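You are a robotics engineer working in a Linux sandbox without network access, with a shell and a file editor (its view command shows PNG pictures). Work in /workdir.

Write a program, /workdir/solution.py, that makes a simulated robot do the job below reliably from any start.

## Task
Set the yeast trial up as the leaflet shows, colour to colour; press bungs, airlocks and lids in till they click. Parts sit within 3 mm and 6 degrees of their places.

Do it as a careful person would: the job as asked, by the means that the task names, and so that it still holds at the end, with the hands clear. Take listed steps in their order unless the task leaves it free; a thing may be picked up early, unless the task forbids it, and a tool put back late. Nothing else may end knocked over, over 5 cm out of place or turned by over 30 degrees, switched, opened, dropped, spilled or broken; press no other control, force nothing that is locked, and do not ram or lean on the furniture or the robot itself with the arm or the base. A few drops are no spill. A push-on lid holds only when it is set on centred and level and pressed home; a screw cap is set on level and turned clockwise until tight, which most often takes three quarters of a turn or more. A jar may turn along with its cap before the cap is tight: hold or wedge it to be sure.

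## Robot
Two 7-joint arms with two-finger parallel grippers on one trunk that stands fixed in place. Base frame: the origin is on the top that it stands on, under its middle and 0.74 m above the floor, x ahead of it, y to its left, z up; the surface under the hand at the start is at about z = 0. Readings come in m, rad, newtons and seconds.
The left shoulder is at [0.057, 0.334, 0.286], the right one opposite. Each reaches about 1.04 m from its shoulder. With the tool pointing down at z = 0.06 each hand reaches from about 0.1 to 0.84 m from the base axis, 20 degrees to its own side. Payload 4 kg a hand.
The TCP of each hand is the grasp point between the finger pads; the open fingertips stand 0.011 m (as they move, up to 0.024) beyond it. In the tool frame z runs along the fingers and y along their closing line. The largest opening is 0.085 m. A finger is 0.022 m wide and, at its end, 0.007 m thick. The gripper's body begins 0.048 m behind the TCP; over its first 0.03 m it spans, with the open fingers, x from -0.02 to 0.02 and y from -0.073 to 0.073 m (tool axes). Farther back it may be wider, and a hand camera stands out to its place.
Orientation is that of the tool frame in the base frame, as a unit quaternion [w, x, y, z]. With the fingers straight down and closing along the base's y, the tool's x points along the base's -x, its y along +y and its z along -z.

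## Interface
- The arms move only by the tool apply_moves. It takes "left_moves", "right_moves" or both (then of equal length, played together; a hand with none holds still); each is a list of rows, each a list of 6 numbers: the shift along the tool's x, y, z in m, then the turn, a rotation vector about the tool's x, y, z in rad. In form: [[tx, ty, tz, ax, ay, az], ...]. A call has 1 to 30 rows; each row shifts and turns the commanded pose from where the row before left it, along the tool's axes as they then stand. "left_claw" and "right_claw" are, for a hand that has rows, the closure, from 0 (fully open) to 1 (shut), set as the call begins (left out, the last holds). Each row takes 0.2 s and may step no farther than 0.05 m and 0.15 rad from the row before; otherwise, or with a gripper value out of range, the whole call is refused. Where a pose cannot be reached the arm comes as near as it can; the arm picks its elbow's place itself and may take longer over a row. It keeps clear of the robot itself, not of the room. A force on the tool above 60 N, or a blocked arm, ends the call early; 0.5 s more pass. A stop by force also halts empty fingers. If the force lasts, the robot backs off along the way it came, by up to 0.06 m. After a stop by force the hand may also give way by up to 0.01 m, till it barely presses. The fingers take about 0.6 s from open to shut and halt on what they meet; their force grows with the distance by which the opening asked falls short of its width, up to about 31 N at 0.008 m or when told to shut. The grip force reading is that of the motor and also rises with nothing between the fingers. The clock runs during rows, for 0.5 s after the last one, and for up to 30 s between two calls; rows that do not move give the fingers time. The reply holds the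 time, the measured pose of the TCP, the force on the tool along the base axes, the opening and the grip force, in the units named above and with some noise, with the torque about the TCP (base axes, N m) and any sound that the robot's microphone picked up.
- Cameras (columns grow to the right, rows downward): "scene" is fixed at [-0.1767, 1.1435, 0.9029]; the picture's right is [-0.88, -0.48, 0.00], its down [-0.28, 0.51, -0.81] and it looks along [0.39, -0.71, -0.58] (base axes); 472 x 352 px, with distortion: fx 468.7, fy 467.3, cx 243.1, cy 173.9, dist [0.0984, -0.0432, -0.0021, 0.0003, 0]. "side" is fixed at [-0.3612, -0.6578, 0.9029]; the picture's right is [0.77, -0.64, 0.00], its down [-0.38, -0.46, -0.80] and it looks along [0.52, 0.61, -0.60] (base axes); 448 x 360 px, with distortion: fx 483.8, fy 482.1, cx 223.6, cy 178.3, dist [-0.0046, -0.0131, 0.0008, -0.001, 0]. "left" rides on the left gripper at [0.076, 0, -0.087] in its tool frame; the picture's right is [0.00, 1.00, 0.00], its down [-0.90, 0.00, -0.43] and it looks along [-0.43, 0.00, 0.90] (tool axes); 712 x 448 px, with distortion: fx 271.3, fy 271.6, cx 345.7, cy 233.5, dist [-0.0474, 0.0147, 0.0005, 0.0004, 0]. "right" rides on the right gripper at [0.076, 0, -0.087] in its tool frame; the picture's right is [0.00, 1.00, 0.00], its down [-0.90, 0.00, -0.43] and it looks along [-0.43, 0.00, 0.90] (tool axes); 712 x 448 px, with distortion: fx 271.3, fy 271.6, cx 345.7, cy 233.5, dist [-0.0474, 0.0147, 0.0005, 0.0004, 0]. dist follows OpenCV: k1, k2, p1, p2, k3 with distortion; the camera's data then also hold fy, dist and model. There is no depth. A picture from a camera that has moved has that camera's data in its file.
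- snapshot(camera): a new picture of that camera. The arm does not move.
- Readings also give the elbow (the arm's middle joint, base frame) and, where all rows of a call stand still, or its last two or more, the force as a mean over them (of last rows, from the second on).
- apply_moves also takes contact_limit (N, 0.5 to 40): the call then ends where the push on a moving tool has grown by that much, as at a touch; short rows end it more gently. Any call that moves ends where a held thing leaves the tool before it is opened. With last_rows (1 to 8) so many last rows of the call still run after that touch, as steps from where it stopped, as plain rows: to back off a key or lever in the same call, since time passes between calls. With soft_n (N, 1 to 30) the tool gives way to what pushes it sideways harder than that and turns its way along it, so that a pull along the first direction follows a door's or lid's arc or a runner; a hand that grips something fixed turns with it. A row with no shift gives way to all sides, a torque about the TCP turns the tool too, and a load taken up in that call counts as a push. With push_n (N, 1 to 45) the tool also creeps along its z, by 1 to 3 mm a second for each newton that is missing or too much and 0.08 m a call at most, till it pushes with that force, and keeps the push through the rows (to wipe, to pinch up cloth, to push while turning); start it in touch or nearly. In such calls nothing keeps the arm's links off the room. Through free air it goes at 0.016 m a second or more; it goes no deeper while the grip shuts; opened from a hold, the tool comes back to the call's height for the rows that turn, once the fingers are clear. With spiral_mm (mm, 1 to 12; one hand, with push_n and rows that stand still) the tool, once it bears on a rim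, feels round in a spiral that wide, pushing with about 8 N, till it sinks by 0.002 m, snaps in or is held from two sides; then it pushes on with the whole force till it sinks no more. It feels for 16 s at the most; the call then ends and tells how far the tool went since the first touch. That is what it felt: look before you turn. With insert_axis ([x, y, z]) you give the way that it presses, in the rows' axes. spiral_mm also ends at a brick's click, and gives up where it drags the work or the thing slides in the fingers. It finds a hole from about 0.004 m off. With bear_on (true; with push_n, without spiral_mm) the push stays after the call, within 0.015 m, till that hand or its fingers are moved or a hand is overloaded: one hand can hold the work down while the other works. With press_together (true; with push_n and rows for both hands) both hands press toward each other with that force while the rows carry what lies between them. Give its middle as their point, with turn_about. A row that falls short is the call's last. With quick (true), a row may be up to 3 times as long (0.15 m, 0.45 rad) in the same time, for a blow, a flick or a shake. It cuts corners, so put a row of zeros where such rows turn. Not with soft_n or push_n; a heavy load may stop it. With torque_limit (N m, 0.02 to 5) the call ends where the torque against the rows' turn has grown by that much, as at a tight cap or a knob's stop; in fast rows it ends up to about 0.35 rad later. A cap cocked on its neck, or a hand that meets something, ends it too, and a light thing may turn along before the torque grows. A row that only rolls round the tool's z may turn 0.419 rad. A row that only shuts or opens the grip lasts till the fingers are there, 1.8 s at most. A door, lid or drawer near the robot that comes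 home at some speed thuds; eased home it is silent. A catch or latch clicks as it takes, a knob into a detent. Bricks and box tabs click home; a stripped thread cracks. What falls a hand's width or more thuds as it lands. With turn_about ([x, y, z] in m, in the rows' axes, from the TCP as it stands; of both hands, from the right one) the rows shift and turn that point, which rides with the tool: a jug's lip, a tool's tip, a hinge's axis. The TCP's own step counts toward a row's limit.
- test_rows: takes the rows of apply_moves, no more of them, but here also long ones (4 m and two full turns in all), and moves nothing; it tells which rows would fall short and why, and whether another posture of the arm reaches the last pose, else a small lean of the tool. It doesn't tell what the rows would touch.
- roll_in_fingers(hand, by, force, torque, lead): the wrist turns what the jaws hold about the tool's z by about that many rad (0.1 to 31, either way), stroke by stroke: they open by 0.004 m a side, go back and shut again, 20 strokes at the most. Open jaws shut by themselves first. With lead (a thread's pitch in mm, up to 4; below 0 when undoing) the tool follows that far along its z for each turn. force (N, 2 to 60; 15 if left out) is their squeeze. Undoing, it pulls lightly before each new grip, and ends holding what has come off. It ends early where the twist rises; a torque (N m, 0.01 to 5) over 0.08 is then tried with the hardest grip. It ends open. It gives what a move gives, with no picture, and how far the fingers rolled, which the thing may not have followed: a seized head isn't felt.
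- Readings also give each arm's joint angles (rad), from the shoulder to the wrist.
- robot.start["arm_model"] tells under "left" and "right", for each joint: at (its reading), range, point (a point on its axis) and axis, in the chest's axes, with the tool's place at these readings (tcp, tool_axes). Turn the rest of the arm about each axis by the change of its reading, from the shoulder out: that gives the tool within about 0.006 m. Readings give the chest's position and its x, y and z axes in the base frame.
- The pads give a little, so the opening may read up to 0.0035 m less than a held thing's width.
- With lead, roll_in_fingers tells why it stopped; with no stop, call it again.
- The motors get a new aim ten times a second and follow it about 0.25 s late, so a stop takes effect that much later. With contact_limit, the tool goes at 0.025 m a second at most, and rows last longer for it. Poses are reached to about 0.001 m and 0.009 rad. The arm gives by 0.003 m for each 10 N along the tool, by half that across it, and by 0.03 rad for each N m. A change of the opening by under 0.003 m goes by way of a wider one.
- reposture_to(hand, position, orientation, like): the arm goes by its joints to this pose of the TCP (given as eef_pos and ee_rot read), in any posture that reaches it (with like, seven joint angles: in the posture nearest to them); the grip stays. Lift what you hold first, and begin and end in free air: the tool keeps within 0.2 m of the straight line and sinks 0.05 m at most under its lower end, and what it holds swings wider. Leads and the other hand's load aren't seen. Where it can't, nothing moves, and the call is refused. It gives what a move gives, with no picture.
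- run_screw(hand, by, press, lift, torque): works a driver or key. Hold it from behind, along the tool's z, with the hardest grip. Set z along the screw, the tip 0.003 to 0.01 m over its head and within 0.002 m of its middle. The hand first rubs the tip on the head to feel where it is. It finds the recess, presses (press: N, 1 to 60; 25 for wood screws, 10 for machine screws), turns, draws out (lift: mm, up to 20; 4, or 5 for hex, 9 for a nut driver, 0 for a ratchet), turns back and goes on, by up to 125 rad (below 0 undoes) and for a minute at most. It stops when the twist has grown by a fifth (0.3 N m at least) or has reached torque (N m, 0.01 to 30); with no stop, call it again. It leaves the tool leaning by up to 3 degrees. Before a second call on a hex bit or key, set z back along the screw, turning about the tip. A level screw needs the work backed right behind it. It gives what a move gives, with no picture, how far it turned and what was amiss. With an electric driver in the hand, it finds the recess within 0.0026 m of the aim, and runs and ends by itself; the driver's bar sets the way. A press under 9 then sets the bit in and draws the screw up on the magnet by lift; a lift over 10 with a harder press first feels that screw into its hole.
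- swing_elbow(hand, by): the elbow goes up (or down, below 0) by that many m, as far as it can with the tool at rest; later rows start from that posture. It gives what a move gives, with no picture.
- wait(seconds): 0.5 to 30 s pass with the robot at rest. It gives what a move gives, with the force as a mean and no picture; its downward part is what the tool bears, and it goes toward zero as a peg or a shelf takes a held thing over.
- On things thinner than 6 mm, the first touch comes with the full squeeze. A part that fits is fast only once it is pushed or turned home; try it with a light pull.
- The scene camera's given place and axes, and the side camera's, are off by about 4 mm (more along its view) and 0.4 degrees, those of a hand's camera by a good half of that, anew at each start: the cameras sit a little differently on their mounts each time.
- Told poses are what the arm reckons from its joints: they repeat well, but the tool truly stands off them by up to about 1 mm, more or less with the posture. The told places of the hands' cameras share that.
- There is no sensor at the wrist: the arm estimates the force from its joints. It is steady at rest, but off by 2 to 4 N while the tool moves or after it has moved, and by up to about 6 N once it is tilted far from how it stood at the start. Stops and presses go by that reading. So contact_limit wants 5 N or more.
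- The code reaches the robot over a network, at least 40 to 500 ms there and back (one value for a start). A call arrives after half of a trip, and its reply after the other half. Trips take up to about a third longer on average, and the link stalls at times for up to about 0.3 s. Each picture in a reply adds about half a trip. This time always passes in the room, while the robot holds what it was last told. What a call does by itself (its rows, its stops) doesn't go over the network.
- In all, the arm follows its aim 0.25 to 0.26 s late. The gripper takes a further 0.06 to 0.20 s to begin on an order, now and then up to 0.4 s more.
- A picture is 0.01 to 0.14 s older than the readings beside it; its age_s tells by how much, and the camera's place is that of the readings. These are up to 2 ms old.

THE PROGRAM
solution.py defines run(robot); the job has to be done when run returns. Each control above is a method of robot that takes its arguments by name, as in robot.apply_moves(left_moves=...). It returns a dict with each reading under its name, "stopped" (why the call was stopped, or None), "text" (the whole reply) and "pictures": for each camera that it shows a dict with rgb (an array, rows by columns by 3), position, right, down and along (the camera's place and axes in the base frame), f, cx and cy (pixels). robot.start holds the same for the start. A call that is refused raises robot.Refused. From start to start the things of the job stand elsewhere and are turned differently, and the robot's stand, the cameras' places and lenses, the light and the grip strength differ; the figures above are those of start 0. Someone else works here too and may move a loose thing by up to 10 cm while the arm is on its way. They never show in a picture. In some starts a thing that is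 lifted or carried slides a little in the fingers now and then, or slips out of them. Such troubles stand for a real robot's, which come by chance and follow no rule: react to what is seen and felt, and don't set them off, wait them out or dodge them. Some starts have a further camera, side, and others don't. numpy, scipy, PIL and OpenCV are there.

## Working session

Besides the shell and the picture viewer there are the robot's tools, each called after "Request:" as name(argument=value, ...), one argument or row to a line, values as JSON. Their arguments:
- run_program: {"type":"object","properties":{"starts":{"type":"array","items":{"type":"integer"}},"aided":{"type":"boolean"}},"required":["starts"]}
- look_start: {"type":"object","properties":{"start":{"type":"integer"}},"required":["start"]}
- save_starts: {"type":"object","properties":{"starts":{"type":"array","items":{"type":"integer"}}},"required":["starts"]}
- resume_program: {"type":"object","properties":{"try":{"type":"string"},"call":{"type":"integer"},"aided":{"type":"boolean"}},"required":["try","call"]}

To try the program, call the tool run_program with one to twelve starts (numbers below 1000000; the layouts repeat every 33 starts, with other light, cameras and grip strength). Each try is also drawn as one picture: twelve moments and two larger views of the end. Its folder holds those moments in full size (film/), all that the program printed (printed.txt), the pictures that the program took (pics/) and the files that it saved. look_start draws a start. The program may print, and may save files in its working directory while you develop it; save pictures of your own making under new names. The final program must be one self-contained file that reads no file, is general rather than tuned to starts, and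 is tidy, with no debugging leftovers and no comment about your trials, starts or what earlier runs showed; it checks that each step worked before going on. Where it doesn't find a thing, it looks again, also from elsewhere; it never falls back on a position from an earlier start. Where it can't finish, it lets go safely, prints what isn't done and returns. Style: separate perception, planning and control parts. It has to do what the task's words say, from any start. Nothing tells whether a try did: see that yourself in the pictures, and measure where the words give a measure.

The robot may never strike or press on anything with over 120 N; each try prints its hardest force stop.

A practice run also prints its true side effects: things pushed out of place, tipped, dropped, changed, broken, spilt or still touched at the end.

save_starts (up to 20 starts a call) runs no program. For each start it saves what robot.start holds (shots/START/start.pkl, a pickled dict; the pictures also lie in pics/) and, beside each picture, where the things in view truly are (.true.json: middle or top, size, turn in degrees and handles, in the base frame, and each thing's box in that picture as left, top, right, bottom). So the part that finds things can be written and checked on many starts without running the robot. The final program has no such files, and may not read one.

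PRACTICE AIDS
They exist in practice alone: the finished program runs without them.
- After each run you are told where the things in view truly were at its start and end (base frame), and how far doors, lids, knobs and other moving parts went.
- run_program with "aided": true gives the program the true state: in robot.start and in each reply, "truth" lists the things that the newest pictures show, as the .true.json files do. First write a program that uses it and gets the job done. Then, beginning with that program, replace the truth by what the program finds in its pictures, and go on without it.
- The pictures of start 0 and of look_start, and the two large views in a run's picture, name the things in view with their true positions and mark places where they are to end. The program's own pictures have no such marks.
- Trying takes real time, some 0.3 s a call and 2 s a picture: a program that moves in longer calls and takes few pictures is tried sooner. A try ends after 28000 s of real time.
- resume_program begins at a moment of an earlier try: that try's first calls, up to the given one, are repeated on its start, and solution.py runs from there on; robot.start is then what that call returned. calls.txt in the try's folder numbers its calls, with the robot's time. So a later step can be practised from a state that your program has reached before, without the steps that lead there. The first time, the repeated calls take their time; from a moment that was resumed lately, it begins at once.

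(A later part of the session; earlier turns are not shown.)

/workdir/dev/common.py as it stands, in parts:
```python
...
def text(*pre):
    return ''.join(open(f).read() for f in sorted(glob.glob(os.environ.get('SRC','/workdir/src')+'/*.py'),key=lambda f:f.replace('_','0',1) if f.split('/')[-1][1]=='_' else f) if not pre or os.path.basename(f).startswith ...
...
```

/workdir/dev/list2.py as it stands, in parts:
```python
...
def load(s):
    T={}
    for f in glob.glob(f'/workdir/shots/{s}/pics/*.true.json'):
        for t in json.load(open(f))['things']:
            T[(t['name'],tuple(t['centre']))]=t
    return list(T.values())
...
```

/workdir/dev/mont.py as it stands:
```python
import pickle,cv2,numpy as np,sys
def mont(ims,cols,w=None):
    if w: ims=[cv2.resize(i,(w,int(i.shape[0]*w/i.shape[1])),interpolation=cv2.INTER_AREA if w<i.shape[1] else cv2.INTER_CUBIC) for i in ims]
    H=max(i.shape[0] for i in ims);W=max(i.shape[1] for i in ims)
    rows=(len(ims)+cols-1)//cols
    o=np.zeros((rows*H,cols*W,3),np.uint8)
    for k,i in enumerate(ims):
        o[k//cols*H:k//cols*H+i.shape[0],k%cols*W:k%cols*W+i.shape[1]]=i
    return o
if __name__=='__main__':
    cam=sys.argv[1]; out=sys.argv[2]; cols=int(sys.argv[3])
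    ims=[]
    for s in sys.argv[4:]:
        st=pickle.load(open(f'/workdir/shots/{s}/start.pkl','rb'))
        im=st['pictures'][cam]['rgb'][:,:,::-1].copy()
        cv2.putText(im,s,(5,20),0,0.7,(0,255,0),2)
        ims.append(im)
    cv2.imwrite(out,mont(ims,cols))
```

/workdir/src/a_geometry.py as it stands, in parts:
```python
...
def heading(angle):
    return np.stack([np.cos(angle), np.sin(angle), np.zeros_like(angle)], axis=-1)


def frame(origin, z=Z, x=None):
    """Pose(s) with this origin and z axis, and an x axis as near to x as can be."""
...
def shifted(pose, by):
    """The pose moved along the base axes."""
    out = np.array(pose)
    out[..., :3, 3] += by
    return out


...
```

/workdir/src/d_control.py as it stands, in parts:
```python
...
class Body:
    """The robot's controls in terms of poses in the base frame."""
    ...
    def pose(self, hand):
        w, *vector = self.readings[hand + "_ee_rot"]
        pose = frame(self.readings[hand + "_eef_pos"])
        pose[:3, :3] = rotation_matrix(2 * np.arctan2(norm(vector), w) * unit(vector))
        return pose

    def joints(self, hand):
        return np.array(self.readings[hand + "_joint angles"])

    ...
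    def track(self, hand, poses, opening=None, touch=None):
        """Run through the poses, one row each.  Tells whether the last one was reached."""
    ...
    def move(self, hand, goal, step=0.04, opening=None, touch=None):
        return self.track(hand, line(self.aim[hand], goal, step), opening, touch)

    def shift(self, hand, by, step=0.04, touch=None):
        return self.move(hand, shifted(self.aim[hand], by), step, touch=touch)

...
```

```bash
cd /workdir; cat > dev/exp1.py <<'EOF'
import sys,os
os.environ['OPENBLAS_NUM_THREADS']='1'
sys.path.insert(0,'/workdir/dev')
from common import text,pickle
exec(compile(text(),'<src>','exec'))
def run(robot):
    body=Body(robot); rng=np.random.default_rng(1); out=[]
    h='left'
    body.move('right',shifted(body.pose('right'),np.array([-.1,-.35,.08])))
    for trial in range(30):
        goal=frame([rng.uniform(.33,.4),rng.uniform(.05,.25),.3],-Z,heading(np.array(np.pi+rng.uniform(-.6,.6))))
        body.move(h,shifted(goal,.025*Z))
        body.shift(h,-.025*Z,.004)
        mode=trial%3; rec=[(body.aim[h].copy(),body.pose(h),body.joints(h))]
        for k in range(7):
            if mode==0 or k>=5: body.track(h,[body.aim[h]],(.06 if trial%2 else .04) if k==5 else None)
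            else:
                gain=(0,.5,1)[mode]
                body.shift(h,gain*(goal-body.pose(h))[:3,3])
            rec.append((body.aim[h].copy(),body.pose(h),body.joints(h)))
        out.append((mode,goal,rec))
    pickle.dump(out,open('exp.pkl','wb'))
EOF
cp dev/exp1.py solution.py
```

```text
(no output)
```

Request:
run_program(
  starts=[59],
  aided=true,
)

```text
start 59: the program ran to its end; ended at 278 s after 271 calls; force stops 0; side effects: none; picture: runs/039_start59/film.png
truly, at the start (base frame, m): red-labelled trial bottle middle [0.268, 0.592, 0.08], turned -139.0 degrees; airlock bell middle [0.313, -0.191, 0.03], turned -44.0 degrees; yellow-labelled trial bottle middle [0.548, 0.459, 0.028], turned 87.0 degrees; airlock bell middle [0.141, -0.139, 0.03], turned -149.0 degrees; blue-labelled trial bottle middle [0.207, 0.489, 0.08], turned 71.0 degrees; airlock bell middle [0.431, -0.08, 0.03], turned 80.0 degrees; red bung middle [0.269, 0.349, 0.027], turned -164.0 degrees; red-footed airlock middle [0.362, -0.048, 0.028], turned -166.0 degrees; red airlock lid middle [0.363, -0.134, 0.019], turned 64.0 degrees; yellow bung middle [0.449, 0.404, 0.027], turned -105.0 degrees; yellow-footed airlock middle [0.212, 0.187, 0.028], turned -57.0 degrees; yellow airlock lid middle [0.151, 0.109, 0.019], turned 120.0 degrees; blue bung middle [0.155, 0.193, 0.027], turned 141.0 degrees; blue-footed airlock middle [0.315, 0.006, 0.028], turned 92.0 degrees; blue airlock lid middle [0.167, 0.311, 0.019], turned 68.0 degrees; yeast trial leaflet middle [0.577, 0.17, 0.233], turned -90.0 degrees
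truly, at the end (base frame, m): red-labelled trial bottle middle [0.268, 0.592, 0.08], turned -139.0 degrees; airlock bell middle [0.313, -0.191, 0.03], turned -44.0 degrees; yellow-labelled trial bottle middle [0.548, 0.459, 0.028], turned 87.0 degrees; airlock bell middle [0.141, -0.139, 0.03], turned -149.0 degrees; blue-labelled trial bottle middle [0.207, 0.489, 0.08], turned 71.0 degrees; airlock bell middle [0.431, -0.08, 0.03], turned 80.0 degrees; red bung middle [0.269, 0.349, 0.027], turned -164.0 degrees; red-footed airlock middle [0.362, -0.048, 0.028], turned -166.0 degrees; red airlock lid middle [0.363, -0.134, 0.019], turned 64.0 degrees; yellow bung middle [0.449, 0.404, 0.027], turned -105.0 degrees; yellow-footed airlock middle [0.212, 0.187, 0.028], turned -57.0 degrees; yellow airlock lid middle [0.151, 0.109, 0.019], turned 120.0 degrees; blue bung middle [0.155, 0.193, 0.027], turned 141.0 degrees; blue-footed airlock middle [0.315, 0.006, 0.028], turned 92.0 degrees; blue airlock lid middle [0.167, 0.311, 0.019], turned 68.0 degrees; yeast trial leaflet middle [0.577, 0.17, 0.233], turned -90.0 degrees
```

```bash
cd /workdir; cp dev/solution_033.py solution.py; python - <<'EOF'
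import pickle,glob,numpy as np
O=pickle.load(open(glob.glob('runs/039*/exp.pkl')[0],'rb'))
for mode in range(3):
    print('mode',mode)
    for m,g,rec in O:
        if m==mode: print('  ',' '.join('%5.1f%5.1f|'%tuple((p-g)[:2,3]*1000) for a,p,q in rec))
EOF
```

```text
mode 0
    -0.1 -0.2|  -0.1 -0.2|  -0.1 -0.2|  -0.1 -0.2|  -0.1 -0.2|  -0.1 -0.2|  -0.1 -0.2|  -0.1 -0.2|
    -0.0 -0.4|  -0.0 -0.6|  -0.0 -0.5|  -0.0 -0.6|  -0.0 -0.6|  -0.0 -0.5|  -0.0 -0.5|  -0.0 -0.5|
    -0.5  0.3|  -0.3  0.3|  -0.3  0.3|  -0.3  0.3|  -0.3  0.3|  -0.3  0.3|  -0.3  0.3|  -0.3  0.3|
     9.3 22.7|   9.4 22.9|   9.4 22.9|   9.4 22.9|   9.4 22.9|   9.4 22.9|   9.4 22.9|   9.4 22.9|
    -0.5  1.3|  -0.6  1.2|  -0.6  1.2|  -0.6  1.2|  -0.6  1.2|  -0.6  1.2|  -0.6  1.2|  -0.6  1.2|
    -0.5  1.4|  -0.5  1.4|  -0.5  1.4|  -0.5  1.4|  -0.5  1.4|  -0.5  1.4|  -0.5  1.4|  -0.5  1.4|
    26.4 14.8|  26.5 15.0|  26.5 15.0|  26.5 15.0|  26.5 15.0|  26.5 15.0|  26.5 15.0|  26.5 15.0|
    -0.7 -0.2|  -0.5 -0.2|  -0.5 -0.2|  -0.5 -0.2|  -0.5 -0.2|  -0.5 -0.2|  -0.6 -0.2|  -0.6 -0.2|
     0.7 -0.0|   0.8 -0.1|   0.8 -0.1|   0.8 -0.1|   0.8 -0.1|   0.8 -0.0|   0.8 -0.1|   0.8 -0.1|
    -0.6 -0.4|  -0.5 -0.4|  -0.5 -0.4|  -0.5 -0.4|  -0.5 -0.4|  -0.5 -0.4|  -0.5 -0.4|  -0.5 -0.4|
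mode 1
    -0.1 -0.5|  -0.3 -0.5|   0.3  0.2|   0.3  0.2|   0.3  0.2|  -0.3 -0.6|  -0.3 -0.6|  -0.3 -0.6|
     0.0  0.2|   0.0  0.1|   0.1  0.1|   0.0  0.1|   0.0  0.1|   0.0  0.1|  -0.2 -0.3|  -0.2 -0.3|
    -0.7 -0.5|   0.1  0.4|  -0.0  0.3|  -0.0  0.3|  -0.6 -0.2|  -0.0 -0.3|  -0.1 -0.3|  -0.1 -0.3|
    -0.0  1.3|   0.4 -0.1|   0.4  0.0|  -0.6  0.8|   0.4  0.0|   0.3  0.0|   0.3  0.1|   0.3  0.1|
    -0.2  0.8|  -0.7  0.6|   0.2  0.1|   0.3  0.1|   0.2  0.1|   0.3  0.1|  -0.8 -0.5|  -0.8 -0.5|
    -0.4  1.1|   0.1 -0.0|   0.0  0.1|  -0.2  0.1|  -0.2  0.1|  -0.2  0.1|  -0.2  0.1|  -0.2  0.1|
    -0.5 -0.4|  -0.4 -0.4|   0.5  0.4|   0.5  0.4|  -0.4 -0.3|  -0.3 -0.3|  -0.3 -0.3|  -0.3 -0.3|
    -0.4 -0.5|  -0.4 -0.5|   0.3  0.0|   0.4  0.0|   0.3  0.0|   0.3  0.0|  -0.1  0.2|  -0.1  0.2|
    -0.1  0.0|   0.1 -0.1|   0.1  0.3|   0.2  0.3|   0.2  0.3|  -0.5 -0.7|  -0.5 -0.7|  -0.5 -0.7|
    -3.1 12.9|  -1.7  7.1|  -0.2  3.1|  -1.0  2.3|  -0.3  1.6|  -0.9  1.0|  -0.8  1.0|  -0.8  1.0|
mode 2
    -0.0  0.7|  -0.0 -1.3|  -0.3  0.6|   0.4 -0.0|   0.3 -0.1|  -0.3  0.5|  -0.3  0.6|  -0.3  0.6|
    -0.1 -0.5|   0.5  0.7|  -0.2 -0.3|  -0.2 -0.3|  -0.2 -0.3|   0.5  0.6|   0.4  0.6|   0.5  0.6|
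    -0.5  0.4|   0.3 -0.3|   0.2 -0.3|  -0.7  0.1|   0.2 -0.3|   0.2 -0.3|   0.2 -0.4|   0.2 -0.4|
    -0.3  0.7|  -0.3  0.6|  -0.1 -0.8|   0.6 -0.0|  -0.2  0.7|  -0.9 -0.2|  -0.5 -0.6|  -0.5 -0.6|
     0.1  1.2|  -0.3 -0.8|   0.2  0.6|  -0.3 -0.4|   0.2  0.6|  -0.5 -0.5|  -0.5 -0.4|  -0.5 -0.4|
     0.0  1.2|   0.2 -0.4|  -0.6  0.2|   0.3 -0.3|  -0.7  0.2|   1.0  0.5|   0.8  0.3|   0.8  0.3|
     0.7 -0.1|  -0.9 -0.2|   0.6  0.1|  -0.4 -0.2|  -0.1 -0.1|  -0.1 -0.1|  -0.1 -0.1|  -0.1 -0.1|
     0.1 -0.0|   0.1 -0.2|   0.1 -0.2|   0.0 -0.1|   0.0 -0.2|  -0.5  0.3|  -0.4  0.3|  -0.4  0.3|
    -0.1 -0.3|  -0.6  0.6|   0.6 -0.2|  -0.4  0.4|   0.3 -0.4|   0.2 -0.4|  -0.5  0.3|  -0.5  0.3|
     0.3 -0.4|  -0.6  0.4|   0.3 -0.4|   0.3 -0.3|   0.2  1.1|   0.2 -0.2|   0.2 -0.1|   0.2 -0.1|
```

```bash
cd /workdir; ls; ls dev | head -150; wc -l src/*.py solution.py; cmp solution.py dev/solution_033.py && echo same
```

```text
dev
pics
runs
shots
solution.py
src
start0
__pycache__
a.png
b.png
basic.py
bellf.npy
bells.pkl
build.sh
c.png
cam.py
cat.py
common.py
d.png
data.py
e1.py
e30.py
e31.py
e31b.py
e32.py
e33.py
ed.py
exp.py
exp1.py
fin.py
fitik.py
holds.pkl
hooks.py
kin.py
l006.png
l009.png
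l011.png
lg.sh
list.py
list2.py
m1.out
m1.png
m2.png
map0.png
map1.png
map2.png
maps.py
mock.py
mont.py
o1.txt
o2.txt
pc.py
peek.py
pics.py
pl.py
pt.py
reg.py
resume.txt
rp.py
s0_left.png
s0_right.png
s0_scene.png
s0_side.png
s156.pkl
sheet.py
solution_028.py
solution_033.py
src_025
src_026
src_027
src_028
src_033
st.py
survey0.py
survey1.py
sv.py
t1.py
t10.py
t11.py
t12.py
t13.py
t14.py
t2.py
t20.py
t21.py
t22.py
t23.py
t3.py
t30.py
t31.py
t4.py
t40.py
t41.py
t42.py
t43.py
t44.py
t45.py
t46.py
t47.py
t48.py
t5.py
t50.py
t51.py
t52.py
t53.py
t54.py
t55.py
t56.py
t57.py
t58.out
t58.py
t59.py
t6.py
t60.out
t60.py
t61.py
t62.py
t63.py
t64.py
t65.py
t66.py
t67.py
t68.py
t69.py
t7.py
t70.py
t71.py
t72.py
t73.out
t73.py
t74.py
t75.py
t76.py
t77.py
t78.py
t79.py
t8.py
t80.py
t81.py
t82.py
t83.py
t84.py
t85.py
t86.py
t87.py
t88.py
t89.py
t9.py
t90.py
t91.py
tp.py
tp2.py
tr.py
un.py
v1.py
v2.py
v3.py
   152 src/a2_model.py
    61 src/a3_scene.py
   199 src/a_geometry.py
   206 src/b1_pictures.py
   403 src/b2_finding.py
   141 src/b3_eyes.py
   128 src/c1_kinematics.py
   496 src/c2_planner.py
   224 src/d2_hands.py
   202 src/d_control.py
   261 src/e_job.py
  2450 solution.py
  4923 total
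same
```

```bash
cd /workdir; cat src/d_control.py
```

```text
# =============================================================================
# Control
# =============================================================================


class Setback(Exception):
    """A step did not go as planned; the caller looks again and tries anew."""

    def __init__(self, reason, lost=()):
        super().__init__(reason)
        self.lost = lost    # the parts that are not where they were thought to be


class Body:
    """The robot's controls in terms of poses in the base frame."""

    MAX_ROWS = 30

    def __init__(self, robot):
        self.robot = robot
        self.readings = robot.start
        self.aim = {hand: self.pose(hand) for hand in HANDS}
        self.sounds = []

    def pose(self, hand):
        w, *vector = self.readings[hand + "_ee_rot"]
        pose = frame(self.readings[hand + "_eef_pos"])
        pose[:3, :3] = rotation_matrix(2 * np.arctan2(norm(vector), w) * unit(vector))
        return pose

    def joints(self, hand):
        return np.array(self.readings[hand + "_joint angles"])

    def opening(self, hand):
        return self.readings[hand + "_gripper_width"]

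    def squeeze(self, hand):
        return self.readings[hand + "_gripper_force"]

    def lag(self, hand):
        """How far the hand is held up over where it was sent; the arm acts as a spring."""
        return self.pose(hand)[2, 3] - self.aim[hand][2, 3]

    def heard(self, sound):
        return self.sounds.count(sound)

    def picture(self, hand):
        return self.robot.snapshot(camera=hand)["pictures"][hand]

    def _take(self, reply):
        self.readings = reply
        for text in reply["text"].splitlines():
            if text.startswith("heard:"):
                self.sounds += [word.strip() for word in text[len("heard:"):].split(",")]

    def track(self, hand, poses, opening=None, touch=None):
        """Run through the poses, one row each.  Tells whether the last one was reached."""
        options = {}
        if opening is not None:
            options[hand + "_claw"] = float(np.clip(1 - opening / FULL_OPENING, 0, 1))
        if touch is not None:
            options["contact_limit"] = touch
        poses = np.concatenate([line(a, b, 0.048, 0.146) for a, b in zip([self.aim[hand], *poses], poses)])
        for first in range(0, len(poses), self.MAX_ROWS):
            part = np.array([self.aim[hand], *poses[first:first + self.MAX_ROWS]])
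            steps = invert(part[:-1]) @ part[1:]
            rows = np.hstack([steps[:, :3, 3], rotation_vector(steps[:, :3, :3])])
            self._take(self.robot.apply_moves(**{hand + "_moves": rows.tolist()}, **options))
            distance, angle = separation(self.pose(hand), part[-1])
            if self.readings["stopped"] or distance > 0.012 or angle > 0.06:
                self.aim[hand] = self.pose(hand)
                return False
            self.aim[hand] = part[-1]
        return True

    def move(self, hand, goal, step=0.04, opening=None, touch=None):
        return self.track(hand, line(self.aim[hand], goal, step), opening, touch)

    def shift(self, hand, by, step=0.04, touch=None):
        return self.move(hand, shifted(self.aim[hand], by), step, touch=touch)

    def correct(self, hand, goal, step=0.02, touch=None):
        """Move by what separates the measured pose from the goal, which cancels sag."""
        return self.move(hand, goal @ invert(self.pose(hand)) @ self.aim[hand], step, touch=touch)

    def relax(self, hand):
        if self.lag(hand) > 0.0025:
            self.shift(hand, self.lag(hand) * Z)

    def grip(self, hand, opening):
        self.track(hand, [self.aim[hand]], opening)
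        return self.opening(hand)

    def reposture(self, hand, pose, q):
        turn = cv2.Rodrigues(pose[:3, :3])[0].ravel()
        quaternion = np.append(np.cos(norm(turn) / 2), np.sin(norm(turn) / 2) * unit(turn))
        self._take(self.robot.reposture_to(hand=hand, position=pose[:3, 3].tolist(),
                                           orientation=quaternion.tolist(), like=q.tolist()))
        arrived = not self.readings["stopped"] and separation(self.pose(hand), pose)[0] < 0.01
        self.aim[hand] = pose if arrived else self.pose(hand)
        return arrived


class Mover:
    """Takes the hands from place to place, one at a time, around everything known."""

    def __init__(self, body, planner):
        self.body, self.planner = body, planner
        self.loads = {}    # hand: the part that it holds, and that part's pose on the tool
        self.parked = set()

    def spheres(self, hand, opening=None):
        """What rides on the tool, with the fingers as they are and as they are about to be."""
        spheres = [HAND_SPHERES, finger_spheres(self.body.opening(hand))]
        if opening is not None:
            spheres.append(finger_spheres(opening))
        if hand in self.loads:
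            part, pose = self.loads[hand]
            spheres.append(part.shape.spheres(pose))
        return np.vstack(spheres)

    def surroundings(self, hand, but=()):
        held = [part for part, _ in self.loads.values()]
        return self.planner.surroundings(hand, (*held, *but), self.body.joints(other_hand(hand)))

    def engage(self, hand):
        """Get the other arm out of this one's way."""
        if other_hand(hand) not in self.parked:
            self.park(other_hand(hand))
        self.parked.discard(hand)

    def park(self, hand):
        self.travel(hand, self.planner.parking(hand)[0])
        self.parked.add(hand)

    def travel(self, hand, goal, opening=None):
        """Go to the goal by rows where the arm then keeps a good posture, else by its joints."""
        body, planner, arm = self.body, self.planner, self.planner.arms[hand]
        solids, spheres, q = self.surroundings(hand), self.spheres(hand, opening), body.joints(hand)
        chain = planner.route(hand, q, goal, spheres, solids)
        if chain is None:
            raise Setback("found no clear way")

        def require(arrived):
            if not arrived:
                raise Setback("the arm was stopped on its way")
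        rows = []
        for (here, posture), (pose, next_posture) in itertools.pairwise([(body.aim[hand], q), *chain]):
            line_up = planner.joint_line(hand, posture, next_posture, 0.04)
            poses = [*arm.forward(line_up)[0][1:-1], pose]
            passed = arm.follow(q, poses)
            least = min(0.015, planner.gap(hand, line_up, spheres, solids).min() - 0.004)
            if (passed is not None and arm.alike(passed[-1], next_posture)
                    and planner.arm_gap(hand, passed, solids).min() > least):
                rows, q = rows + poses, passed[-1]
                continue
            require(not rows or body.track(hand, rows))
            swing = planner.joint_line(hand, body.joints(hand), next_posture, 0.015)
            if rows and planner.gap(hand, swing, spheres, solids).min() < least:
                require(self.swing(hand, here, posture))
            require(self.swing(hand, pose, next_posture))
            rows, q = [], body.joints(hand)
        if rows or opening is not None:
            require(body.track(hand, rows or [goal], opening))

    def swing(self, hand, pose, posture, halvings=3):
        """Go by the joints; in halves, if the whole way is unsafe or refused.  Tells whether it arrived."""
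        start = self.body.joints(hand)
        if not halvings or self.planner.swings_clear(hand, start, posture, self.spheres(hand), self.surroundings(hand)):
            with contextlib.suppress(self.body.robot.Refused):
                return self.body.reposture(hand, pose, posture)
        half = (start + posture) / 2
        ends = (self.planner.arms[hand].forward(half)[0][0], half), (pose, posture)
        return halvings > 0 and all(self.swing(hand, *end, halvings - 1) for end in ends)

    def steady(self, hand, goal):
        """Work the measured pose onto the goal, against friction in the joints."""
        for _ in range(4):
            distance, angle = separation(self.body.pose(hand), goal)
            if distance < 0.0004 and angle < 0.012:
                break
            self.body.correct(hand, goal)

    def withdraw(self, hand):
        """If the hand is close to something, draw it back or up, whichever leads into the open."""
        pose, spheres, solids = self.body.aim[hand], self.spheres(hand), self.surroundings(hand)
        if self.planner.hand_gap(hand, pose, spheres, solids) < 0.015:
            distances = (0.01, 0.025, 0.045, 0.07)
            ways = [np.array([shifted(pose, distance * way) for distance in distances]) for way in (Z, -pose[:3, 2])]
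            self.body.track(hand, max(ways[::1 if hand in self.loads else -1],
                                      key=lambda way: self.planner.hand_gap(hand, way, spheres, solids, 0.005).sum()))

    def aim_camera(self, hand, eyes, target):
        """Bring the hand's camera to one of the eyes, facing the target.  Tells whether it could."""
        self.engage(hand)
        pose = self.planner.viewpoint(hand, self.body.joints(hand), eyes, target,
                                      self.spheres(hand, FULL_OPENING), self.surroundings(hand))
        if pose is not None:
            self.travel(hand, pose, FULL_OPENING)
        return pose is not None
```

```bash
cd /workdir; cat src/d2_hands.py
```

```text
class Hands:
    """The skills: taking a part, fitting it and setting it down, each under the hand's camera."""

    # For each kind that clicks: how far the arm may give way under the press, and its steps.
    PRESSES = {"bung": (0.008, 0.002), "airlock": (0.005, 0.0008), "lid": (0.013, 0.0015)}
    # Aims to try, along the fingers and across them, when a part comes down on the rim.
    OFFSETS = np.array([(0, 0), (0, 0), (1.3, 0), (-1.3, 0), (0, 1.2), (0, -1.2)]) / 1000
    EMPTY = 0.0035    # the fingers shut farther than this on nothing only

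    def __init__(self, mover, eyes):
        self.mover, self.eyes = mover, eyes
        self.body, self.planner, self.scene = mover.body, mover.planner, eyes.scene

    def _go(self, hand, goal, step=0.03, touch=None):
        if not self.body.move(hand, goal, step, touch=touch):
            self._check_grip(hand)
            raise Setback("the hand was stopped")

    def _check_grip(self, hand, doubt=False):
        """Make sure that the part is still held; if the grip has gone slack, shut it anew."""
        if hand in self.mover.loads:
            if doubt or self.body.squeeze(hand) < 3:
                self.body.grip(hand, 0)
            if self.body.opening(hand) < self.EMPTY:
                raise Setback("the part has slipped out")

    # ---- taking

    def take(self, part, transfer):
        hand, body, middle = transfer.hand, self.body, part.shape.length / 2 * Z
        opening = self.planner.widest_opening(hand, part, transfer.take, transfer.span)
        planned, tool = part.pose, transfer.take
        self.mover.engage(hand)
        self.mover.travel(hand, backed(tool, Planner.HOVER), opening)
        for back in (0.035, 0.012):
            view = self.eyes.view(hand)
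            gone = self.eyes.vanished(view, [part]) + ([] if self.eyes.refit(part, view) else [part])
            if gone:
                raise Setback("a part has been moved", gone)
            tool = motion(planned, part.pose, middle) @ transfer.take
            if separation(tool, transfer.take)[0] > 0.008 or angle_between(planned[:3, 2], part.axis) > 0.2:
                raise Setback("the part lies otherwise than was planned for")
            self._go(hand, backed(tool, back), 0.02 if back > 0.02 else 0.008, None if back > 0.02 else 10)
        if not body.correct(hand, tool, 0.004, touch=10):
            raise Setback("the fingers met something", [part])
        width = body.grip(hand, 0)
        if not transfer.width - 0.006 < width < transfer.span + 0.004:
            body.grip(hand, opening)
            raise Setback("the fingers missed the part", [part])
        held = invert(body.pose(hand)) @ tool @ transfer.held
        held[1] = transfer.held[1]    # the pads centre the part
        held = frame(held[:3, 3], held[:3, 2])
        self.mover.loads[hand] = part, held
        if not body.track(hand, self.planner.way_out(hand, part, body.pose(hand) @ held, body.aim[hand], width)):
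            self._check_grip(hand)
            raise Setback("the part won't lift")
        self._look_in_hand(hand)

    def _look_in_hand(self, hand):
        """Check that the part is still held and measure how.  Gives the view."""
        self._check_grip(hand)
        part, held = self.mover.loads[hand]
        view = self.eyes.view(hand)
        held, rating = self.eyes.in_hand(part, view, held)
        self._check_grip(hand, doubt=rating < 0.3)
        self.mover.loads[hand] = part, held
        part.pose = view.tool @ held
        view.occluders += part.solids()
        return view

    def _tool_for(self, hand, goal, planned):
        """The tool pose near the planned one that brings the held part to the goal."""
        return motion(planned @ self.mover.loads[hand][1], goal, np.zeros(3)) @ planned

    def _let_go(self, hand, stack=()):
        """Open the fingers and draw them off the part."""
        body = self.body
        part, held = self.mover.loads.pop(hand)
        part.pose, part.views = body.pose(hand) @ held, []
        opening = self.planner.widest_opening(hand, part, body.pose(hand), body.opening(hand) + 0.001, stack)
        body.grip(hand, opening)
        if not body.track(hand, [backed(body.aim[hand], back) for back in (0.01, 0.025, 0.05, 0.075)]):
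            raise Setback("the hand was stopped as it drew back")

    # ---- setting down

    def set_down(self, part, transfer):
        hand, body = transfer.hand, self.body
        tool = self._tool_for(hand, transfer.goal, transfer.leave)
        self.mover.travel(hand, self.planner.way_out(hand, part, transfer.goal, tool, transfer.width)[-1])
        gone = self.eyes.vanished(self._look_in_hand(hand), [part])
        if gone:
            raise Setback("a part has been moved", gone)
        tool = self._tool_for(hand, transfer.goal, transfer.leave)
        way = self.planner.way_out(hand, part, transfer.goal, tool, transfer.width)
        if not body.track(hand, way[::-1]):
            raise Setback("the hand was stopped")
        body.correct(hand, shifted(tool, -0.0005 * Z), 0.0015, touch=6)
        self._check_grip(hand)
        self._let_go(hand)
        part.pose = transfer.rest
        if not self.eyes.refit(part, self.eyes.view(hand)):
            raise Setback("the part didn't stay where it was put", [part])

    # ---- fitting

    def fit(self, part, transfer, colour):
        hand, body, scene = transfer.hand, self.body, self.scene
        shape = part.shape
        above = shifted(self._tool_for(hand, scene.seat(part.kind, colour), transfer.leave), (shape.depth + 0.035) * Z)
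        self.mover.travel(hand, above)
        views = [self._look_in_hand(hand)]
        aside = self.planner.step_aside(hand, above, self.mover.spheres(hand), self.mover.surroundings(hand))
        if aside is not None:
            self._go(hand, aside)
            views.append(self._look_in_hand(hand))
        for miss in self.OFFSETS:
            mouth = self._find_mouth(part, colour, views)
            seat = frame(mouth - shape.depth * Z)
            self._go(hand, shifted(self._tool_for(hand, seat, transfer.leave), (shape.depth + 0.018) * Z))
            views = views[:2] + [self._look_in_hand(hand)]
            mouth = self._find_mouth(part, colour, views)
            across = unit(transfer.leave[:3, 1] * [1, 1, 0])
            seat = frame(mouth - shape.depth * Z + miss[0] * np.cross(across, Z) + miss[1] * across)
            home = self._tool_for(hand, seat, transfer.leave)
            if self.planner.finger_gap(hand, home, transfer.width, scene.stack(mouth)) < 0.0003:
                raise Setback(f"the {part.kind} has slid too far into the fingers")
            if self._insert(hand, part, home):
                break
            self._go(hand, shifted(self._tool_for(hand, seat, transfer.leave), (shape.depth + 0.035) * Z), 0.01)
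            views = [self._look_in_hand(hand)]
        else:
            if part.kind == "lid":    # then it is most likely upside down
                self.mover.loads[hand] = part, flipped(part.kind, self.mover.loads[hand][1])
            raise Setback(f"the {part.kind} won't go in")
        self._let_go(hand, scene.stack(mouth))
        part.pose, part.placed = frame(mouth * [1, 1, 0] + (Bench.HOLE_FLOOR + shape.seat) * Z), colour

    def _find_mouth(self, part, colour, views):
        scene = self.scene
        if part.kind == "bottle":
            holder = self.eyes.refit_holder(views)
            return transform(holder @ invert(scene.bench.pose), scene.mouth(part.kind, colour)[None])[0]
        carrier = scene.carrier(part.kind, colour)
        self.eyes.refit_stack(carrier, views)
        return carrier.top

    def _insert(self, hand, part, home):
        """Lower the held part till the tool is at home, and press.  Tells whether it went in."""
        body, depth = self.body, part.shape.depth

        def height():
            self._check_grip(hand)
            return body.pose(hand)[2, 3] - home[2, 3]

        def lower(to, step, touch=None):
            body.shift(hand, (to - height()) * Z, step, touch)
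            return height() < to + 0.0025
        self._go(hand, shifted(home, (depth + 0.004) * Z), 0.006)
        self._check_grip(hand)
        self.mover.steady(hand, shifted(home, (depth + 0.004) * Z))
        clicks = body.heard("snap")
        went_in = lower(depth - 0.0045, 0.002) and lower(0.003 * (part.kind != "bell"), 0.003, 9)
        if went_in and part.kind == "bottle":
            body.shift(hand, -0.006 * Z, 0.001, touch=6)
        if went_in and part.kind == "bell":    # it drops the rest of the way, and stays where it lands
            self.mover.steady(hand, home)
        if part.kind in self.PRESSES and height() < 0.007:
            if part.kind == "airlock":    # a hard grip would lever the bung out of the bottle
                body.grip(hand, body.opening(hand) - 0.0032)
            went_in = self._press(hand, part.kind, clicks)
        body.relax(hand)
        return went_in

    def _press(self, hand, kind, clicks):
        """Push down, step by step, till one more click is heard.  Tells whether it was."""
        body, (limit, step) = self.body, self.PRESSES[kind]
        for _ in range(int((limit + 0.007) / step)):
            if body.heard("snap") > clicks or body.lag(hand) > limit:
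                break
            body.shift(hand, -step * Z)
        return body.heard("snap") > clicks

    def press_again(self, part):
        """Pinch a fitted part and press it.  Tells whether it clicked."""
        body, clicks = self.body, self.body.heard("snap")
        hand, tool, opening = self.planner.pinch(part)
        if hand is None:
            raise Setback(f"found no way to get at the {part.kind}")
        self.mover.engage(hand)
        self.mover.travel(hand, backed(tool, Planner.HOVER), opening)
        planned = part.pose
        self.eyes.refit_stack(part, [self.eyes.view(hand)])
        tool = shifted(tool, (part.pose - planned)[:3, 3] * [1, 1, 0])
        self._go(hand, tool, 0.015)
        body.grip(hand, 2 * part.shape.radius - 0.004)
        clicked = self._press(hand, part.kind, clicks)
        body.relax(hand)
        body.grip(hand, opening)
        self._go(hand, backed(body.aim[hand], 0.075), 0.02)
        return clicked

    # ---- after a setback

    def recover(self, hand):
        """Draw the hand back and set down what it holds."""
        body, loads = self.body, self.mover.loads
        for _ in range(3):
            try:
                self.mover.withdraw(hand)
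                if hand not in loads or body.opening(hand) < self.EMPTY:
                    break
                transfer = self.planner.unload(hand, *loads[hand], body.opening(hand))
                if transfer:
                    return self.set_down(loads[hand][0], transfer)
            except Setback as setback:
                self.scene.doubt(setback.lost)
        if hand in loads:
            part, held = loads.pop(hand)
            part.pose = body.pose(hand) @ held
            self.scene.doubt([part])
            body.grip(hand, max(0.05, body.opening(hand) + 0.012))
```

```bash
cd /workdir; cat src/e_job.py
```

```text
# =============================================================================
# The job
# =============================================================================


class Stuck(Exception):
    """A step can't be done."""


class Lookout:
    """Takes the hand cameras around to find things and to check on them."""

    # For the first look over the table: x and y of each eye, and the x that it looks at.
    SURVEY = {"right": [(0.28, -0.55, 0.24), (0.44, -0.46, 0.50), (0.26, -0.28, 0.2), (0.42, -0.2, 0.44),
                        (0.24, -0.05, 0.2), (0.40, 0.04, 0.40)],
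              "left": [(0.28, 0.62, 0.26), (0.46, 0.56, 0.53), (0.28, 0.38, 0.22), (0.44, 0.30, 0.48),
                       (0.24, 0.15, 0.2)]}
    SURVEY_HEIGHT = 0.41
    # Where an eye may be instead, if the hand can't get there.
    DETOURS = np.array([(0, 0, 0), (0, 0, 0.05), (0.05, 0, 0.03), (-0.05, 0, 0.03), (-0.1, 0, 0.08)])

    def __init__(self, mover, eyes):
        self.mover, self.eyes, self.scene = mover, eyes, eyes.scene

    def shots_from(self, hand, sights, detours=DETOURS):
        """Take a picture for each (eye, target) that the hand can get to."""
        shots = []
        for eye, target in sights:
            try:
                if self.mover.aim_camera(hand, eye + detours, np.array(target)):
                    shots.append(self.eyes.shot(hand))
            except Setback:
                continue
        return shots

    def views_of(self, target, offsets, hand=None, detours=DETOURS):
        """Views of a point from the eyes that are this far off it."""
        hand = hand or ("left" if target[1] > 0 else "right")
        shots = self.shots_from(hand, [(target + offset, target) for offset in offsets], detours)
        return [self.eyes.view(hand, shot) for shot in shots]

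    def views_around(self, point, height=0.36, turn=0.0):
        """Views of the table around a point, from three sides."""
        return self.views_of(point * [1, 1, 0], 0.11 * heading(np.array([1.2, np.pi, -1.2]) + turn) + height * Z)

    def survey(self):
        """Find the holder, the order of its labels, and all the parts."""
        scene, views = self.scene, []
        for hand, stations in self.SURVEY.items():
            shots = self.shots_from(hand, [((x, y, self.SURVEY_HEIGHT), (aim, y, 0)) for x, y, aim in stations])
            if not shots:
                raise Stuck(f"the {hand} hand can't get a view of the table")
            self.eyes.calibrate(hand, shots)
            views += [self.eyes.view(hand, shot) for shot in shots]
        scene.bench = find_bench(views)
        for y in (0.0, 0.25, -0.25):
            if scene.bench is None:
                views += self.views_around(np.array([0.38, y, 0]), 0.4)
                scene.bench = find_bench(views)
        if scene.bench is None:
            raise Stuck("the bottle holder isn't to be seen")
        eye, front = transform(scene.bench.pose, np.array([[-0.2, 0.06, 0.33], [-0.07, 0, 0]]))
        scene.ghosts = [Solid.box(scene.bench.pose, (-0.3, -0.6, 0), (0.3, 0.6, 0.16))]
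        views += self.views_of(front, [eye - front], "left")
        scene.ghosts = []
        self.eyes.discover(views)
        scene.order = read_holder(views, scene.bench, [solid for part in scene.parts for solid in part.solids()])
        if self.lacking():
            self.search_table(views)

    def lacking(self):
        return any(self.scene.missing(kind) for kind in STEPS)

    def search_near(self, point):
        """Look for the missing parts around a point, and then all over the table."""
        views = self.views_around(point)
        self.eyes.discover(views, point, 0.25)
        if self.lacking():
            self.search_table(views)

    def find_lost(self):
        """Look anew for the parts whose place is in doubt."""
        lost, self.scene.doubted = self.scene.doubted, []
        if lost:
            self.search_near(lost[0].middle)

    def finds_elsewhere(self, part):
        """Whether a part is to be found away from its known place.  If not, that place stands."""
        scene = self.scene
        scene.doubt([part])
        self.search_near(part.middle)
        scene.doubted.remove(part)
        found = part.colour not in scene.missing(part.kind)
        if not found:
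            scene.parts.append(part)
        return found

    def search_table(self, views):
        spots = np.array([(x, y, 0) for y in (0.45, 0.15, -0.15, -0.45) for x in (0.07, -0.17)])
        for k, spot in enumerate(transform(self.scene.bench.pose, spots)):
            nearest = sorted(views, key=lambda view: norm(view.eye - spot))[:3]
            self.eyes.discover(self.views_around(spot, 0.38, 0.5 * k) + nearest, spot, 0.45)
            if not self.lacking():
                break

    def look_at_ends(self, part):
        """See which way round a lying part is."""
        self.eyes.orient(part, self.views_of(part.middle, [sign * 0.15 * part.axis + 0.17 * Z for sign in (1, -1)]))

    def sees_fitted(self, hand, part):
        """Whether a part shows at its seat, from where the hand is or else from elsewhere."""
        if part.kind != "bell" and self.eyes.refit_stack(part, [self.eyes.view(hand)]) > 0.3:
            return True
        offsets = np.array([(-0.02, 0, 0.17), (-0.04, 0, 0.14), (-0.1, 0.06, 0.15), (-0.1, -0.06, 0.15)])
        return any(self.eyes.refit_stack(part, self.views_of(part.top, [offset], side, self.DETOURS[:1])) > 0.27
                   for side in (hand, other_hand(hand)) for offset in offsets)


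class Job:
    """The leaflet's steps in their order, each tried anew after a setback."""

    TRIES = 9

    def __init__(self, robot):
        self.body, self.scene = Body(robot), Scene()
        arms = {hand: Arm(robot.start, hand) for hand in HANDS}
        self.eyes = Eyes(self.body, arms, self.scene)
        self.planner = Planner(arms, self.scene)
        self.mover = Mover(self.body, self.planner)
        self.hands = Hands(self.mover, self.eyes)
        self.lookout = Lookout(self.mover, self.eyes)

    def work(self):
        self.lookout.survey()
        self.clear_the_way()
        for kind in STEPS:
            for colour in self.order_for(kind):
                self.fit(kind, colour)

    def order_for(self, kind):
        """The middle stack first, while there is most room; so, too, a bottle that lies."""
        lying = [part.colour for part in self.scene.loose(kind) if kind == "bottle" and part.lies]
        return sorted((self.scene.order[index] for index in (1, 0, 2)), key=lambda colour: colour not in lying)

    def clear_the_way(self):
        """Move into the open first the parts that may roll out of reach, and then those
        that would be hard to get at once the bottles stand."""
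        tried, risks = [], (self.planner.may_roll_away, self.planner.gets_shut_in)
        for _ in range(self.TRIES):
            parts = [part for part in self.scene.loose() if tried.count((part.kind, part.colour)) < 3]
            parts.sort(key=lambda part: part.shape.long)
            part = next((part for at_risk in risks for part in parts if at_risk(part)), None)
            if part is None:
                break
            tried.append((part.kind, part.colour))
            self.make_way(part)

    def make_way(self, part):
        """Move things so that the part can be got at.  If there is no way, it may have been seen wrong."""
        if not self.move_aside(part):
            self.scene.doubt([part])
            self.lookout.find_lost()

    def move_aside(self, part, depth=2):
        """Bring a part into the open, or else what blocks it.  Tells whether a way was found."""
        transfer = self.planner.into_the_open(part)
        if transfer:
            self.attempt(part, transfer)
            return True
        blocker = self.planner.blocker(part)
        return bool(depth and blocker) and self.move_aside(blocker, depth - 1)

    def loose_part(self, kind, colour):
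        """The part for this stack; of the bells, the nearest."""
        for searched in (False, True):
            parts = [part for part in self.scene.loose(kind) if part.colour in (colour, None)]
            if parts:
                return min(parts, key=lambda part: norm(part.middle - self.scene.mouth(kind, colour)))
            if not searched:
                self.lookout.search_table([])
        raise Stuck(f"the {kind} for the {colour} bottle isn't to be found")

    def fit(self, kind, colour):
        self.planner.failures = []
        for tried in range(self.TRIES):
            if self.scene.fitted(kind, colour):
                break
            if tried == self.TRIES // 2:    # what was taken for the part may be something else
                self.lookout.finds_elsewhere(self.loose_part(kind, colour))
            part = self.loose_part(kind, colour)
            if kind in ("bell", "lid") and part.lies:
                self.lookout.look_at_ends(part)
            transfer = self.planner.next_transfer(part, self.scene.seat(kind, colour))
            if transfer:
                self.attempt(part, transfer, colour)
                self.mend(colour)
            else:
                self.make_way(part)
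        if not self.scene.fitted(kind, colour):
            raise Stuck(f"the {kind} for the {colour} bottle won't go in")

    def attempt(self, part, transfer, colour=None):
        """Carry out a transfer.  After a setback, free the hand and look again."""
        try:
            self.hands.take(part, transfer)
            if not transfer.final:
                return self.hands.set_down(part, transfer)
            self.hands.fit(part, transfer, colour)
            if not self.lookout.sees_fitted(transfer.hand, part) and self.lookout.finds_elsewhere(part):
                raise Setback(f"the {part.kind} hasn't stayed at its seat")
        except Setback as setback:
            self.note(setback)
            self.planner.failures.append(transfer)
            self.scene.doubt(setback.lost)
            self.hands.recover(transfer.hand)
            self.lookout.find_lost()

    def open_joints(self):
        """How many of the fitted parts have popped loose and not clicked in again."""
        clicked = sum(bool(part.placed) and part.kind in Hands.PRESSES for part in self.scene.parts)
        return clicked + self.body.heard("pop") - self.body.heard("snap")

    def mend(self, colour):
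        """Press home what has popped loose, from the bottom up; first in the stack last worked on."""
        for stack, kind in itertools.product((colour, colour, *COLOURS), Hands.PRESSES):
            part = self.scene.fitted(kind, stack)
            if part and self.open_joints() > 0:
                try:
                    self.hands.press_again(part)
                except Setback as setback:
                    self.note(setback)
                    for hand in set(HANDS) - self.mover.parked:
                        self.hands.recover(hand)
        if self.open_joints() > 0:
            raise Stuck("a joint has come loose and won't click in again")

    def note(self, setback):
        print(f"Trying again: {setback}.")

    def finish(self):
        """Let go of what is held, get the hands clear, and tell what is left undone."""
        for hand in sorted(HANDS, key=lambda hand: hand in self.mover.parked):
            try:
                self.hands.recover(hand)
                if hand not in self.mover.parked:
                    self.mover.park(hand)
            except (Setback, self.body.robot.Refused) as reason:
                print(f"The {hand} hand stays where it is: {reason}.")
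        undone = [f"{colour} {kind}" for kind in STEPS for colour in COLOURS if not self.scene.fitted(kind, colour)]
        if self.open_joints() > 0:
            undone.append("pressing home a joint that has popped loose")
        print("Not done: " + ", ".join(undone) if undone else "The trial is set up.")


def run(robot):
    job = Job(robot)
    try:
        job.work()
    except (Stuck, Setback, robot.Refused, ArithmeticError, LookupError, ValueError, cv2.error) as reason:
        print(f"Giving up: {reason}.")
    job.finish()
```

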